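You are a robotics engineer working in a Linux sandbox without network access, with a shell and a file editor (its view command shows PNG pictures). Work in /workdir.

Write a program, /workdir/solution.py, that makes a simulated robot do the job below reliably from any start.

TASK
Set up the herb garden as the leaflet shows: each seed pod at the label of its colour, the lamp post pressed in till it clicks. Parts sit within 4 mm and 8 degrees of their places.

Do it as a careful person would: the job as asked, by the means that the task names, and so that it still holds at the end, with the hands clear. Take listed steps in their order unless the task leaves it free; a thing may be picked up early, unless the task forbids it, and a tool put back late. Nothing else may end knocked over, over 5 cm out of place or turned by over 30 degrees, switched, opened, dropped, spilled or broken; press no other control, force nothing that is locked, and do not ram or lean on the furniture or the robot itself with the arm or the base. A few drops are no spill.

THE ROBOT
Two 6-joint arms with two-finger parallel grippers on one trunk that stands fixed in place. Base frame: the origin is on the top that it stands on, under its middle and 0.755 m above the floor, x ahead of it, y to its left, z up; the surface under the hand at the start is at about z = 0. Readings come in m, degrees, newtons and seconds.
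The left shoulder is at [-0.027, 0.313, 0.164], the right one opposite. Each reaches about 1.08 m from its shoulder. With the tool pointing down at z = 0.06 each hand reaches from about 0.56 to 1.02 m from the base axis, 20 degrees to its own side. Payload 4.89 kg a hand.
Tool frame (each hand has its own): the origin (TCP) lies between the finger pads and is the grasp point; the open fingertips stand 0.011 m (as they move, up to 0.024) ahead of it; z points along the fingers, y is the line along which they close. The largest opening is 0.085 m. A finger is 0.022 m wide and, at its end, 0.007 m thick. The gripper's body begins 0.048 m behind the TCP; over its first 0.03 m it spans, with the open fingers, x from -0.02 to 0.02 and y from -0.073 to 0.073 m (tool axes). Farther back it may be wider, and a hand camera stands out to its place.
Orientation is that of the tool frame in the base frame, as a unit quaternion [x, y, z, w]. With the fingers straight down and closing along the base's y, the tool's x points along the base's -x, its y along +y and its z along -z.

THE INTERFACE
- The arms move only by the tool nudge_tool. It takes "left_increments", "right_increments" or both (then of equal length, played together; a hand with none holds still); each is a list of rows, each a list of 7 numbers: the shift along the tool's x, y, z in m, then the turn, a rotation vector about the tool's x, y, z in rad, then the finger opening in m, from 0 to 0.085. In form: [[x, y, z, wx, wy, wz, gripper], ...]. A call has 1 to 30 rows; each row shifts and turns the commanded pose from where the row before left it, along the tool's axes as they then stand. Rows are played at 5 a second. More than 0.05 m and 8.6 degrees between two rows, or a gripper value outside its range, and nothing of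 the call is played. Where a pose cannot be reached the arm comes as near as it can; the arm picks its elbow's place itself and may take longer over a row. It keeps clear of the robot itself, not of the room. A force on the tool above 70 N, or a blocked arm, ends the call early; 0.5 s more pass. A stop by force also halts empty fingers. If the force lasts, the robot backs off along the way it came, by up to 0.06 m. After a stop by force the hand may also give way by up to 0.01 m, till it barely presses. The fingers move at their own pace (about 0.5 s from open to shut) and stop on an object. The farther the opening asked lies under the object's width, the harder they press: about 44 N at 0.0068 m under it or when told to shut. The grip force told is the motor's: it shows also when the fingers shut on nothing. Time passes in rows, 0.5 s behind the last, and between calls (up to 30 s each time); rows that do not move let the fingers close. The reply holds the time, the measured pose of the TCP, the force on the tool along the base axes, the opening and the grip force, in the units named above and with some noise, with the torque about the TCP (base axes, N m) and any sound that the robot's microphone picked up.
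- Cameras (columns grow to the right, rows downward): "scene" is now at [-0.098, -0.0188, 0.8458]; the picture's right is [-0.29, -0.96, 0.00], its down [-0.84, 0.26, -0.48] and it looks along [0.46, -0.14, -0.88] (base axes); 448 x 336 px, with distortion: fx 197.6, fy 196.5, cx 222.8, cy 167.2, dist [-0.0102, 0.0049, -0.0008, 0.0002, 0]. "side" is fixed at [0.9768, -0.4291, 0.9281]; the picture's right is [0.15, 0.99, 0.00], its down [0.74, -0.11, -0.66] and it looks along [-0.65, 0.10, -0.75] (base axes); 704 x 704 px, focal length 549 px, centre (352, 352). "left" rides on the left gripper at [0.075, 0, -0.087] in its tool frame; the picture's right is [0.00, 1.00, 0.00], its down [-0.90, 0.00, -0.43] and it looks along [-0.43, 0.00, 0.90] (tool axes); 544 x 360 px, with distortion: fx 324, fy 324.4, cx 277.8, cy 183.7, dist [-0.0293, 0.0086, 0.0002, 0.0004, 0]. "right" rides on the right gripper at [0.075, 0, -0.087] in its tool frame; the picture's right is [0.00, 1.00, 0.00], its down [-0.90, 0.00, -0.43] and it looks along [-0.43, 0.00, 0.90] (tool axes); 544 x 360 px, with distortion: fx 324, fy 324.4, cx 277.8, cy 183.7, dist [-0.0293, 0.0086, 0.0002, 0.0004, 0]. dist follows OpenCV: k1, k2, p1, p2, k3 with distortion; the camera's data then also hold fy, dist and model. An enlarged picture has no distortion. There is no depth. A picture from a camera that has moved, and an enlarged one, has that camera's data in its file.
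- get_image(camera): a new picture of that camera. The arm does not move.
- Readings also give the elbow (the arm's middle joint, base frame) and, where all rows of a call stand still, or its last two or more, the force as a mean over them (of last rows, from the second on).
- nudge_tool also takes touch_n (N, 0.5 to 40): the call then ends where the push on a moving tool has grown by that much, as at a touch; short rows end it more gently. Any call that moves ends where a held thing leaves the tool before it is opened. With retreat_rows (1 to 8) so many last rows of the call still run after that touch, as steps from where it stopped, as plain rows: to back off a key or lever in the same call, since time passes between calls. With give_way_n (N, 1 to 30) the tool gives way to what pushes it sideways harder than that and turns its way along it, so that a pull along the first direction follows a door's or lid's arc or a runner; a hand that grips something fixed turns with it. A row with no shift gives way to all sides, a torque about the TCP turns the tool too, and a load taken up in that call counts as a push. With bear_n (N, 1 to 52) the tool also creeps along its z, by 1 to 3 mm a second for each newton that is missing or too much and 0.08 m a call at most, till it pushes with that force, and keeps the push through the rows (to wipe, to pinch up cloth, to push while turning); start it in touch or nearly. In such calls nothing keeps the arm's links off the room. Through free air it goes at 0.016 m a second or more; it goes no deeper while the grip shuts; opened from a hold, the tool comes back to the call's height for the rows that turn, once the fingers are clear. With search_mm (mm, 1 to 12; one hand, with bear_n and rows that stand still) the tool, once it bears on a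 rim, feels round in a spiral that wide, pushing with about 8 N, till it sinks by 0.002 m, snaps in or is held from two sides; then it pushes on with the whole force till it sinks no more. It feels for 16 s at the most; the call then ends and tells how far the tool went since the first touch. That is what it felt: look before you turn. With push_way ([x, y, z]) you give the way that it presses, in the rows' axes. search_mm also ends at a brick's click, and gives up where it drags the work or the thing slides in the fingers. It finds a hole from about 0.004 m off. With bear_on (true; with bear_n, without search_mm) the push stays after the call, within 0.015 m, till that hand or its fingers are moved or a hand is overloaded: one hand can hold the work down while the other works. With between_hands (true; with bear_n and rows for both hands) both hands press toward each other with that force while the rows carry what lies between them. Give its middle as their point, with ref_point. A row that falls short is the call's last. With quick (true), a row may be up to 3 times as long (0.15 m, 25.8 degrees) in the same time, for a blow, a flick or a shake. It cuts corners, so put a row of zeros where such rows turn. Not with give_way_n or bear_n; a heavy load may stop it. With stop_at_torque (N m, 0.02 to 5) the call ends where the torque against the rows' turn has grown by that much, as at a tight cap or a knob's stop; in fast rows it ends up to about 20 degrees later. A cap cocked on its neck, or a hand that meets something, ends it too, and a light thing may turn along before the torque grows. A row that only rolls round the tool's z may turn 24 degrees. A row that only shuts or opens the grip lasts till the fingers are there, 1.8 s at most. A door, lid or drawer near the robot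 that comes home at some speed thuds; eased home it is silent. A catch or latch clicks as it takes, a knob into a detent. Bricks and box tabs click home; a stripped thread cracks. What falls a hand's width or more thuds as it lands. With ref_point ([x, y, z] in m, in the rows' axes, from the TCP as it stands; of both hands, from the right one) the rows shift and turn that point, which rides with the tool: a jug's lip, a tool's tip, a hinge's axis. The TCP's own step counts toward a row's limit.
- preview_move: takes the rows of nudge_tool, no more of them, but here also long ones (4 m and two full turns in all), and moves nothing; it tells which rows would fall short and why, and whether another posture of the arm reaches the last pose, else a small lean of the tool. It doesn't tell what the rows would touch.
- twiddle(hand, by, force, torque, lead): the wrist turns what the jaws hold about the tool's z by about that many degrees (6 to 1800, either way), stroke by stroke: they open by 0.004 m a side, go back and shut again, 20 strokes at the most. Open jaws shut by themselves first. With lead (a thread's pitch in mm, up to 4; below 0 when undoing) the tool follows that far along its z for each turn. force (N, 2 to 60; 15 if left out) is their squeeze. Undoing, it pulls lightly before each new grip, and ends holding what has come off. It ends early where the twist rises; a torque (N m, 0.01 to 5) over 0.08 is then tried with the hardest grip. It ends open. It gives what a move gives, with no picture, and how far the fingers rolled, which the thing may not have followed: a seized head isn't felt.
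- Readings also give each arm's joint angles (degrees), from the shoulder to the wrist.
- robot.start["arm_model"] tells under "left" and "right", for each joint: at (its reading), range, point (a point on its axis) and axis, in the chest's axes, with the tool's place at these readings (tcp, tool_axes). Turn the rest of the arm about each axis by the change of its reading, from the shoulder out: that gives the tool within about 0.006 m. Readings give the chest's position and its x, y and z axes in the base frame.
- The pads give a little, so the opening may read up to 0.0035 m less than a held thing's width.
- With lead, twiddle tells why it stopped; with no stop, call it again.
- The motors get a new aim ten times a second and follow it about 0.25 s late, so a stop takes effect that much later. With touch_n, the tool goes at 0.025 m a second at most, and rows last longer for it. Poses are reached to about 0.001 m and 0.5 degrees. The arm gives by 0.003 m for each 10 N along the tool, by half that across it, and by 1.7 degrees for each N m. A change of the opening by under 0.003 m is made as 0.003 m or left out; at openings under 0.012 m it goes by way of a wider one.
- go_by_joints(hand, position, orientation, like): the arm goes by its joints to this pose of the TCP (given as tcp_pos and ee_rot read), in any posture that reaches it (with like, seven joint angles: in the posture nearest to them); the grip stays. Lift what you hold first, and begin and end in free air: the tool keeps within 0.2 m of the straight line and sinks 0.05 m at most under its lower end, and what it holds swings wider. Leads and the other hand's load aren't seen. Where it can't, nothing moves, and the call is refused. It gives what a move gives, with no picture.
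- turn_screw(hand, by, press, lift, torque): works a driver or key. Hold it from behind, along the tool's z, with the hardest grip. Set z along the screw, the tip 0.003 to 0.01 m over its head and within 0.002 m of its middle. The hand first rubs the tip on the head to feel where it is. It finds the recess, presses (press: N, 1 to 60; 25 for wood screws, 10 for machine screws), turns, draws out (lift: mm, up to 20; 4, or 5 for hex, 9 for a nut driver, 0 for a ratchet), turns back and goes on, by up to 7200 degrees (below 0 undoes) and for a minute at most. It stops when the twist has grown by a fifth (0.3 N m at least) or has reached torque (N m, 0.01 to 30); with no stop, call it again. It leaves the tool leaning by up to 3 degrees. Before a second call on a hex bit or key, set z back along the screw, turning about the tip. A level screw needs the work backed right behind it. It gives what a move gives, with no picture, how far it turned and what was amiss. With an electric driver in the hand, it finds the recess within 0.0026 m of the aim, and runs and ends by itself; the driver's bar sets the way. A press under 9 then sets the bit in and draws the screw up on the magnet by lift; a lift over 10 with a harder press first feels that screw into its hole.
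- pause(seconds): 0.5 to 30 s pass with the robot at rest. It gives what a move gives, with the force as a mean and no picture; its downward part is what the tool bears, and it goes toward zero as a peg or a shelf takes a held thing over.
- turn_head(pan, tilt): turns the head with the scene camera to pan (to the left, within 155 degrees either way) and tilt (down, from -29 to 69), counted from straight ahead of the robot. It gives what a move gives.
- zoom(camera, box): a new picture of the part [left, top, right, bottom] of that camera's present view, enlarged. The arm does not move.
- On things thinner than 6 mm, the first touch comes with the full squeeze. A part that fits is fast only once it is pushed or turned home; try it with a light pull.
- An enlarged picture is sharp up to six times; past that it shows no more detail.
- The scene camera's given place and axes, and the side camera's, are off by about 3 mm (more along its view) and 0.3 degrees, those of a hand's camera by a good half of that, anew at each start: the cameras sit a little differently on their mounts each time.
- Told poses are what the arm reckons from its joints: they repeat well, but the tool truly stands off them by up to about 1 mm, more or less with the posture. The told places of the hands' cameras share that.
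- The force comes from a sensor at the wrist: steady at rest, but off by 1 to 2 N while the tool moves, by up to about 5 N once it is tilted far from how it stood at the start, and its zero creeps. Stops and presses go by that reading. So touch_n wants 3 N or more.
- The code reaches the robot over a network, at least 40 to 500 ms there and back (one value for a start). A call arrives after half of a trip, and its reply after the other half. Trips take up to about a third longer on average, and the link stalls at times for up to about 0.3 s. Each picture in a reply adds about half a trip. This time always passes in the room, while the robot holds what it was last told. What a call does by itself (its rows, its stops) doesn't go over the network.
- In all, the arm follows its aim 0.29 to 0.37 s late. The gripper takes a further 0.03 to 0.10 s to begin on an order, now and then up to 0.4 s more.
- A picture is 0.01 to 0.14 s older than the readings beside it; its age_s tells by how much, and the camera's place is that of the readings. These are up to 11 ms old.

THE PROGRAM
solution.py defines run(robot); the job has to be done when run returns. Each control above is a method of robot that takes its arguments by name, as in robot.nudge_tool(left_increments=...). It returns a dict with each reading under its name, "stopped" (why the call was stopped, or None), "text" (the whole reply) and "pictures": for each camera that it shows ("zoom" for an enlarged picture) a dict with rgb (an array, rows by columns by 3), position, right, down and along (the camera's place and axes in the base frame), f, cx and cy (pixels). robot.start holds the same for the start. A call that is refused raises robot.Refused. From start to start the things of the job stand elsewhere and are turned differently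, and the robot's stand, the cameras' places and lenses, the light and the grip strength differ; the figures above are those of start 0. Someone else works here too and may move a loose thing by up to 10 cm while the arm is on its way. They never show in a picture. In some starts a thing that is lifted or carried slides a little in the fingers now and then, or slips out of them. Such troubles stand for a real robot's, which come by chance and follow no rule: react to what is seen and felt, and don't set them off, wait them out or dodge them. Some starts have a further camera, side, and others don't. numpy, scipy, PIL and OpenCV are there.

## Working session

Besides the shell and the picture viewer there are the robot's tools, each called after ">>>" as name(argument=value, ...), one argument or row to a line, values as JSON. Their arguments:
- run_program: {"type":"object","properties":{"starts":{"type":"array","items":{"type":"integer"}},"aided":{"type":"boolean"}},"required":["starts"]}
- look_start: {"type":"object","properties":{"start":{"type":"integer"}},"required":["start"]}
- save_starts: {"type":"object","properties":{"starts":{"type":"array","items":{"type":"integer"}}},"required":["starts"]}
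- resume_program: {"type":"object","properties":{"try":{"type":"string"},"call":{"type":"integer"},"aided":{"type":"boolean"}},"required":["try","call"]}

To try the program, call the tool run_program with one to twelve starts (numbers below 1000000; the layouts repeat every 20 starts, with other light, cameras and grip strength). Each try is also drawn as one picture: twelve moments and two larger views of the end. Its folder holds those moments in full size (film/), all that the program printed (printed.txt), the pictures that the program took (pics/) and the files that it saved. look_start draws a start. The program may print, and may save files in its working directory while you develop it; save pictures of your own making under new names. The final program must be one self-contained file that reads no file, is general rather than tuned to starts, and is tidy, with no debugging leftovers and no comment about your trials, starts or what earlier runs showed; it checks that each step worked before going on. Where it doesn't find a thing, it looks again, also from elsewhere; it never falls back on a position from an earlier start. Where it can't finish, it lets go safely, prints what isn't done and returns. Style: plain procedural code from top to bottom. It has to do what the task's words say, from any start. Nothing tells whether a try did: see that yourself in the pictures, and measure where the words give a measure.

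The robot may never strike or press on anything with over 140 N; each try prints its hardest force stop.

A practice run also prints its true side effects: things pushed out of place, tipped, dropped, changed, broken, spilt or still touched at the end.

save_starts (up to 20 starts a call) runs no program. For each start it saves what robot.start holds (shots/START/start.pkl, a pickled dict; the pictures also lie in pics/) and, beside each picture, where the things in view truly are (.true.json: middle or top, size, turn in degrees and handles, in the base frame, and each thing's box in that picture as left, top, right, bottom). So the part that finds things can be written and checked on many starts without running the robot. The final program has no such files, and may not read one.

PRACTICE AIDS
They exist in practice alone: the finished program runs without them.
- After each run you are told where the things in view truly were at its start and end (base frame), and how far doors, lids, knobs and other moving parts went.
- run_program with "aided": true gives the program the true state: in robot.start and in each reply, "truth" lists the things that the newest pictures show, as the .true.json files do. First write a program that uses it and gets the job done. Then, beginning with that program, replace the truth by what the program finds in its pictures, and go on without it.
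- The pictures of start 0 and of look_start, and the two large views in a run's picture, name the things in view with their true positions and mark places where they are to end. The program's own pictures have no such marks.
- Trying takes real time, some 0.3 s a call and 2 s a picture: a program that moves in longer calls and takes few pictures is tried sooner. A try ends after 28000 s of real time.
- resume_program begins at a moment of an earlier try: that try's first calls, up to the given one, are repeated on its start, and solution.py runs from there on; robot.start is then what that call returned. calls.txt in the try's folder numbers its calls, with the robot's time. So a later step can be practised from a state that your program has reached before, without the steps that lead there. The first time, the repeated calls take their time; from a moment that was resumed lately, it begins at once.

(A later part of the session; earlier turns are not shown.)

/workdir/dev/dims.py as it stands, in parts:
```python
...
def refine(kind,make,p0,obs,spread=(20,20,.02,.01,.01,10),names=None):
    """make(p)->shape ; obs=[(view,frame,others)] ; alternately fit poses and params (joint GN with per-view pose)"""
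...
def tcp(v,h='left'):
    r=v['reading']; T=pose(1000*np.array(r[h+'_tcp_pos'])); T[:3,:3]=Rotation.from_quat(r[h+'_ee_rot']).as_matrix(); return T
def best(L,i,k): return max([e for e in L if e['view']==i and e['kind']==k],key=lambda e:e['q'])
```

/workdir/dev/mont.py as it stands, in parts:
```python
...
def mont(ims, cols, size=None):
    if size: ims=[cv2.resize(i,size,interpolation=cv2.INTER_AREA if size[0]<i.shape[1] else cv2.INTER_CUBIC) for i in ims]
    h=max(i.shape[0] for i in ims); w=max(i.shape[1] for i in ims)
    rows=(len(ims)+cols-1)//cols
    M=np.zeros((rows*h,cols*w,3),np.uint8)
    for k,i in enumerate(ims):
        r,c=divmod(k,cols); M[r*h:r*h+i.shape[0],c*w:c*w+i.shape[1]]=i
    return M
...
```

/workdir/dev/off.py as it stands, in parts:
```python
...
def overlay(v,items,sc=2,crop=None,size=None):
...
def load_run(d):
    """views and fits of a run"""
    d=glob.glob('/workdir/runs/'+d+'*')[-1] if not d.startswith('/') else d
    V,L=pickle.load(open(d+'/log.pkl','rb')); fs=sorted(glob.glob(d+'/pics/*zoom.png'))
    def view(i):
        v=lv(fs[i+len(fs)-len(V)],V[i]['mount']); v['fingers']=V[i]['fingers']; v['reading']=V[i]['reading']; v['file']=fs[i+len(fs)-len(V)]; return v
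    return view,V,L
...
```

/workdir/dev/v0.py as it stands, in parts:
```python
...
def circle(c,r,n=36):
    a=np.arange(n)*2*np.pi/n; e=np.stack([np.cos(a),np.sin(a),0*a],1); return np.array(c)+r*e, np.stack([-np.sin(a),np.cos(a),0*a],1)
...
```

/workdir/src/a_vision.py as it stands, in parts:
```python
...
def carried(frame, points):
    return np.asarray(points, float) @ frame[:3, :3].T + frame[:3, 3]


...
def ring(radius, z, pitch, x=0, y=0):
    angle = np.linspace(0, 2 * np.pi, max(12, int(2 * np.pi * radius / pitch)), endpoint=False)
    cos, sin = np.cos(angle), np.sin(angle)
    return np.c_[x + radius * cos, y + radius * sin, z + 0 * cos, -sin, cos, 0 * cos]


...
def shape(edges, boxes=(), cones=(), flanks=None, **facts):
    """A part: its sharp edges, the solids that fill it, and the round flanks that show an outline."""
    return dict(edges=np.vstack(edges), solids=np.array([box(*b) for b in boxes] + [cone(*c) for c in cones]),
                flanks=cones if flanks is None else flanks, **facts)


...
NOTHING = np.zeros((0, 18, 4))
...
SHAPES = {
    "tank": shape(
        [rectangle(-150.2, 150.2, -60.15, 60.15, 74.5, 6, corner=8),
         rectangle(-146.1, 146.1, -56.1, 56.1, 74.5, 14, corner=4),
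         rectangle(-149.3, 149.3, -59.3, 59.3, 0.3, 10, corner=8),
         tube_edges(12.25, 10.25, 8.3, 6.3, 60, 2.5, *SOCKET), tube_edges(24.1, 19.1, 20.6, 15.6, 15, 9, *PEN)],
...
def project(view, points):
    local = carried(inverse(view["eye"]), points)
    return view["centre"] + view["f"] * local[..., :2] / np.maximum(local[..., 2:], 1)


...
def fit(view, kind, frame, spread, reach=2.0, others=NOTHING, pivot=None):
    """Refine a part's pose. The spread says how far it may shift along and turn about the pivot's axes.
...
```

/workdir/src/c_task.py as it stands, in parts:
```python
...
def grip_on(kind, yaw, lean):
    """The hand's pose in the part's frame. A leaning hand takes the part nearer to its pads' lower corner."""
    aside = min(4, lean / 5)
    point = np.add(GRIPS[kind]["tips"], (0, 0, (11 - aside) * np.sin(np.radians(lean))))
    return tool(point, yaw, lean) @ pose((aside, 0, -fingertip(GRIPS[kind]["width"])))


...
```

View /workdir/tmp/a.png

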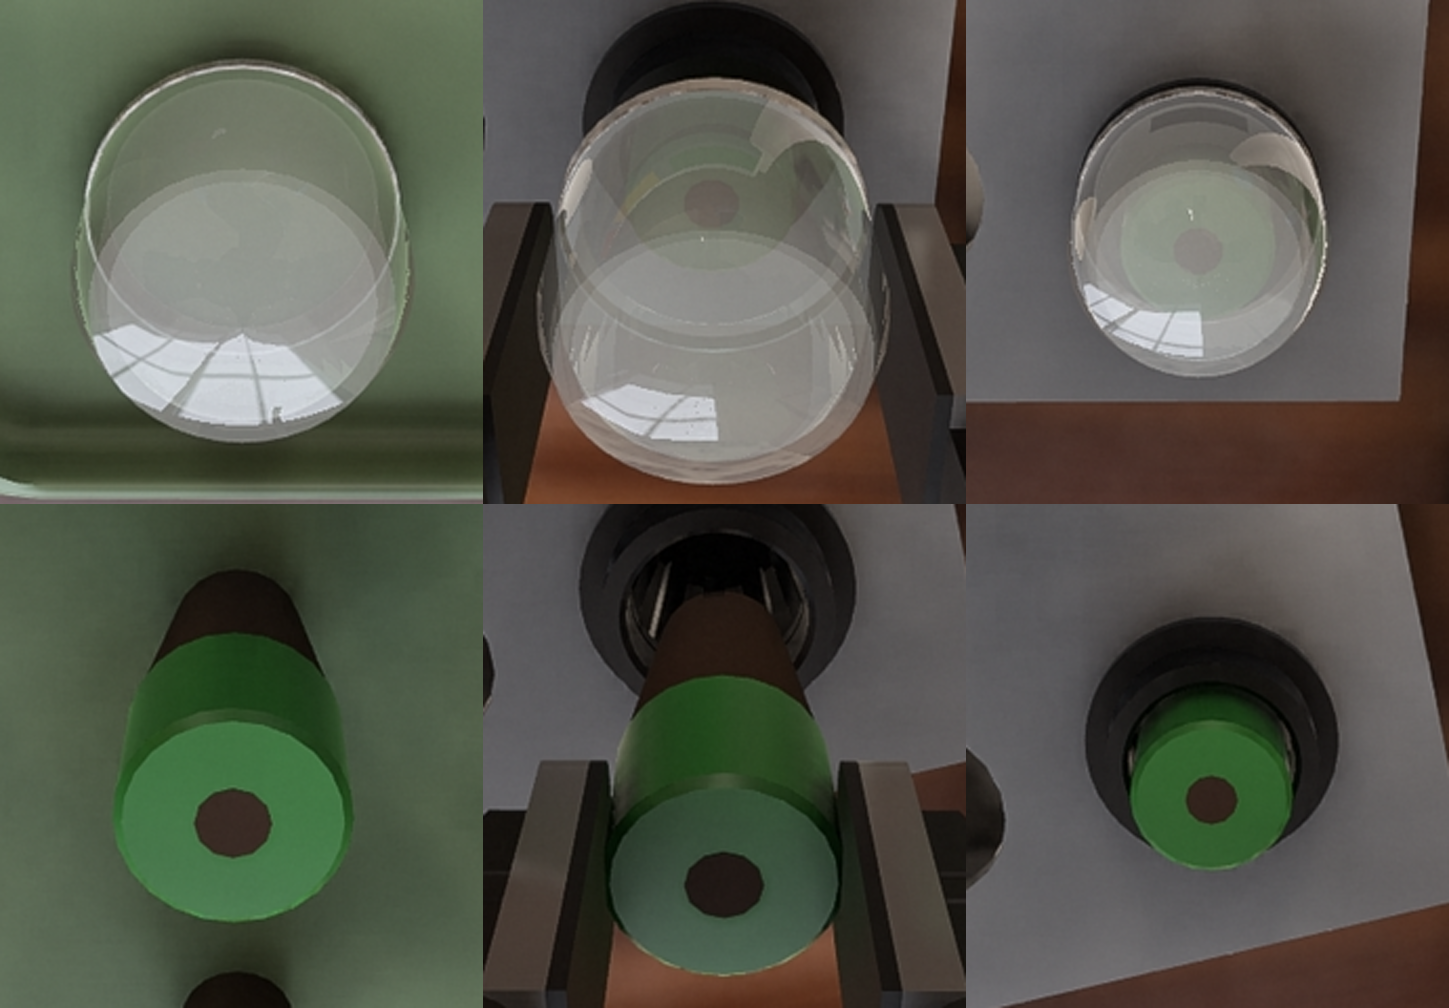

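```bash
cd /workdir && cat > dev/t10.py <<'E'
from dims import *
view,V,L=load_run('013')
# dome profile: ortho-unwrapped plot of edges
v30,v31,v32,v33=[view(i) for i in (30,31,32,33)]
T30=[e for e in L if e['view']==30 and e['kind']=='dome'][-1]['result'].copy(); T30[2,3]=6
grip=None
import itertools
def show(v,T,rings):
    im=cv2.resize(np.ascontiguousarray(v['rgb'][...,::-1]),None,fx=3,fy=3,interpolation=cv2.INTER_CUBIC)
    al=[]
    for (r,z),c in zip(rings,[(0,0,255),(0,255,0),(255,0,0),(0,255,255),(255,0,255)]):
        u=project(v,carried(T,ring(r,z,2.5)[:,:3])); al.append(u)
        for p in u: cv2.circle(im,tuple(np.round((p+.5)*3-.5).astype(int)),1,c,-1)
    u=np.vstack(al)*3; lo=np.maximum(u.min(0)-25,0).astype(int); hi=(u.max(0)+25).astype(int); return im[lo[1]:hi[1],lo[0]:hi[0]]
def mk(p):
    return shape([ring(p[0],0.3,3), ring(p[1],p[2],2), ring(p[3],p[4],2)],cones=[(p[0],0,p[0],p[5]),(p[0],p[5],p[1],p[2])],flanks=[(p[0],0,p[0],p[5])],size=21,height=36,period=0)
T33=best(L,33,'dome')['result'].copy(); T33[2,3]=84; T33[:2,3]=(336.3,-45.1)
# held: pose from grasp
pick=T30@grip_on('dome',0,0)
T32=best(L,32,'dome')['result'].copy(); T32[2,3]=tcp(v32,'right')[2,3]-(pick[2,3]-6)
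T31=best(L,31,'dome')['result'].copy(); T31[2,3]=tcp(v31,'right')[2,3]-(pick[2,3]-6)
print(T32[:3,3],tcp(v32,'right')[:3,3])
obs=[(v30,T30,NOTHING),(v32,T32,NOTHING),(v33,T33,NOTHING),(v31,T31,NOTHING)]
fr=refine('dome',mk,[21.2,19.5,31,17.6,32,24],obs)
print([f[:3,3] for f in fr])
e=SHAPES['dome']['edges']; rings=sorted({(round(float(np.hypot(*q[:2])),2),round(float(q[2]),2)) for q in e}); print(rings)
cv2.imwrite('/workdir/tmp/a.png',mont([show(o[0],f,rings+[(21.2,24)]) for o,f in zip(obs[:3],fr)],3))
E
python3 dev/t10.py
```

```text
[335.04 -44.56 110.41] [337.  -44.7 143.1]
dome params [21.17 19.1  30.11 17.93 31.93 24.  ] +- [0.02 0.04 0.08 0.02 0.06 0.5 ] q [0.72 0.81 0.77 0.81]
[array([ 502.63, -549.76,    6.  ]), array([336.6 , -44.57, 110.43]), array([337.47, -44.89,  84.  ]), array([335.19, -44.22, 125.7 ])]
[(17.93, 31.93), (19.1, 30.11), (21.17, 0.3)]
```

View /workdir/tmp/a.png

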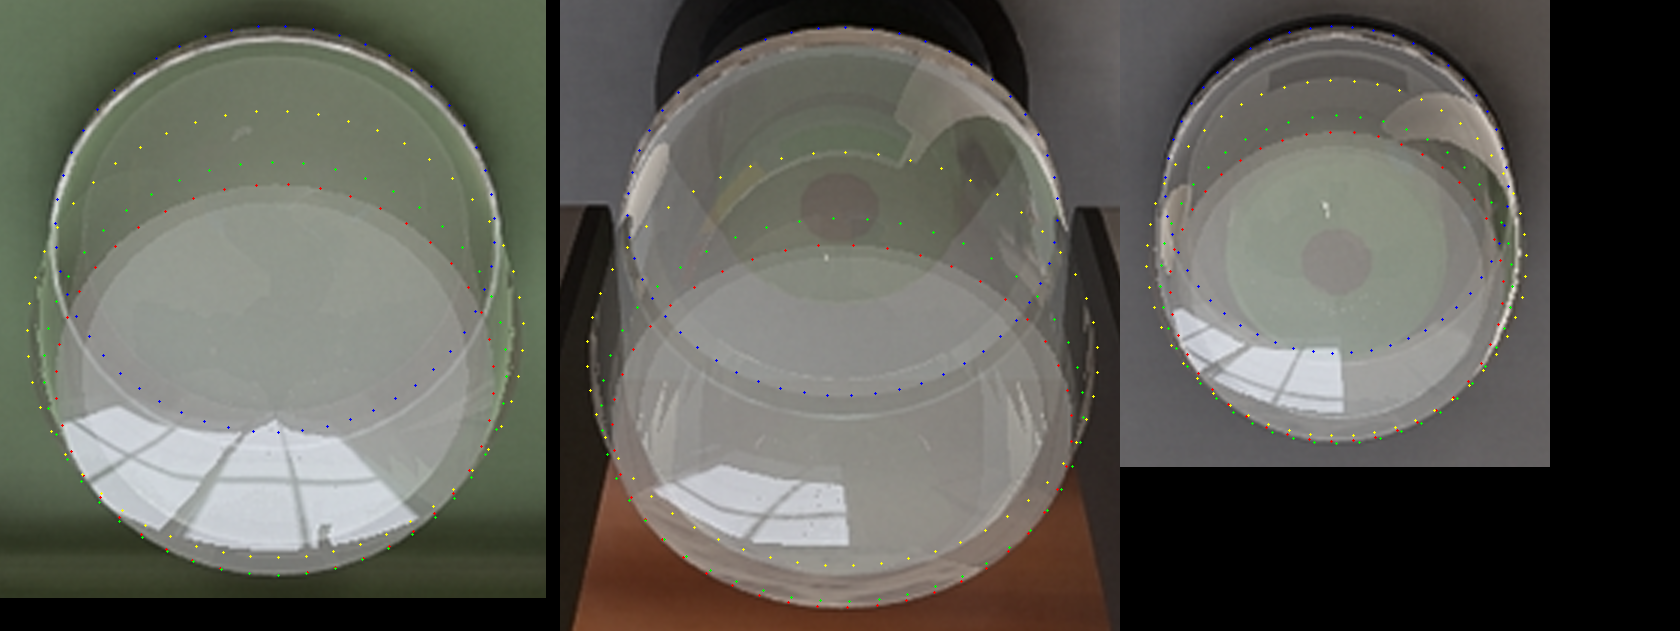

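```bash
cd /workdir && cat >> dev/t10.py <<'E'
def mk(p):
    return shape([ring(p[0],0.3,3), ring(p[1],p[2],2)],cones=[(p[0],0,p[3],24),(p[3],24,p[1],p[2])],flanks=[(p[0],0,p[3],24)],size=21,height=36,period=0)
fr=refine('dome',mk,[21.2,17.9,32,20.6],obs)
print([f[:3,3] for f in fr])
for o,f in zip(obs,fr):
    g,q=fit(o[0],'dome',f,(5,5,5,.1,.1,1),1.5); print('free z',g[:3,3]-f[:3,3],q)
# pod
v25,v26,v27,v28=[view(i) for i in (25,26,27,28)]
T25=[e for e in L if e['view']==25 and e['kind']=='pod'][-1]['result'].copy(); T25[2,3]=6
pick=T25@grip_on('pod',0,0); dz=pick[2,3]-6-0.56
T27=best(L,27,'pod')['result'].copy(); print(T27[2,3]); T27[2,3]=tcp(v27,'right')[2,3]-dz; print(T27[2,3])
T26=best(L,26,'pod')['result'].copy(); T26[2,3]=tcp(v26,'right')[2,3]-dz
e=best(L,28,'pod'); T28=e['result'].copy(); T28[2,3]=51; T28[:2,3]=(336.3,-45.1)
obs=[(v25,T25,NOTHING),(v27,T27,NOTHING),(v28,T28,e['others']),(v26,T26,NOTHING)]
def mk(p):
    return shape([ring(p[0], p[1], 2), ring(p[2], p[7], 1.5), ring(p[3], p[4], 2), ring(p[5], 0, 2)],
        cones=[(p[5], 0, p[6], p[4]), (p[3], p[4], p[3], 55)], size=13, height=56, period=0)
fr=refine('pod',mk,[11.5,56,4,12.45,34,8.3,12,56],obs)
print([f[:3,3] for f in fr])
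for o,f in zip(obs,fr):
    g,q=fit(o[0],'pod',f,(5,5,5,.1,.1,1),1.5,o[2]); print('free z',g[:3,3]-f[:3,3],q)
cv2.imwrite('/workdir/tmp/a.png',mont([overlay(o[0],[('pod',f,'',o[2])],sc=3,crop=30) for o,f in zip(obs[:3],fr)],3))
E
python3 dev/t10.py
```

```text
[335.04 -44.56 110.41] [337.  -44.7 143.1]
dome params [21.17 19.1  30.11 17.93 31.93 24.  ] +- [0.02 0.04 0.08 0.02 0.06 0.5 ] q [0.72 0.81 0.77 0.81]
[array([ 502.63, -549.76,    6.  ]), array([336.6 , -44.57, 110.43]), array([337.47, -44.89,  84.  ]), array([335.19, -44.22, 125.7 ])]
[(17.93, 31.93), (19.1, 30.11), (21.17, 0.3)]
dome params [21.23 17.95 31.82 20.92] +- [0.02 0.02 0.06 0.07] q [0.78 0.96 0.86 0.9 ]
[array([ 502.72, -549.74,    6.  ]), array([336.64, -44.54, 110.43]), array([337.56, -44.83,  84.  ]), array([335.23, -44.21, 125.69])]
free z [ 0.02  0.01 -0.05] 0.8050847457627118
free z [-0.16 -0.01  0.22] 0.9642857142857143
free z [-0.05 -0.    0.14] 0.864406779661017
free z [ 0.2  -0.01 -0.35] 0.9017857142857143
101.4761065173194
102.85826565842095
pod params [11.55 55.46  3.97 12.31 32.88  8.57 12.21 55.33] +- [0.03 0.16 0.03 0.04 0.22 0.07 0.05 0.17] q [0.98 0.86 0.82 0.83]
[array([ 439.13, -464.89,    6.01]), array([336.95, -44.52, 102.84]), array([337.19, -45.3 ,  51.  ]), array([334.18, -44.66, 117.66])]
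free z [-0.59 -0.01  1.45] 0.9921875
free z [ 0.24 -0.02 -0.34] 0.8596491228070176
free z [ 0.21 -0.05 -0.58] 0.8
free z [ 0.06 -0.04 -0.14] 0.8275862068965517
```

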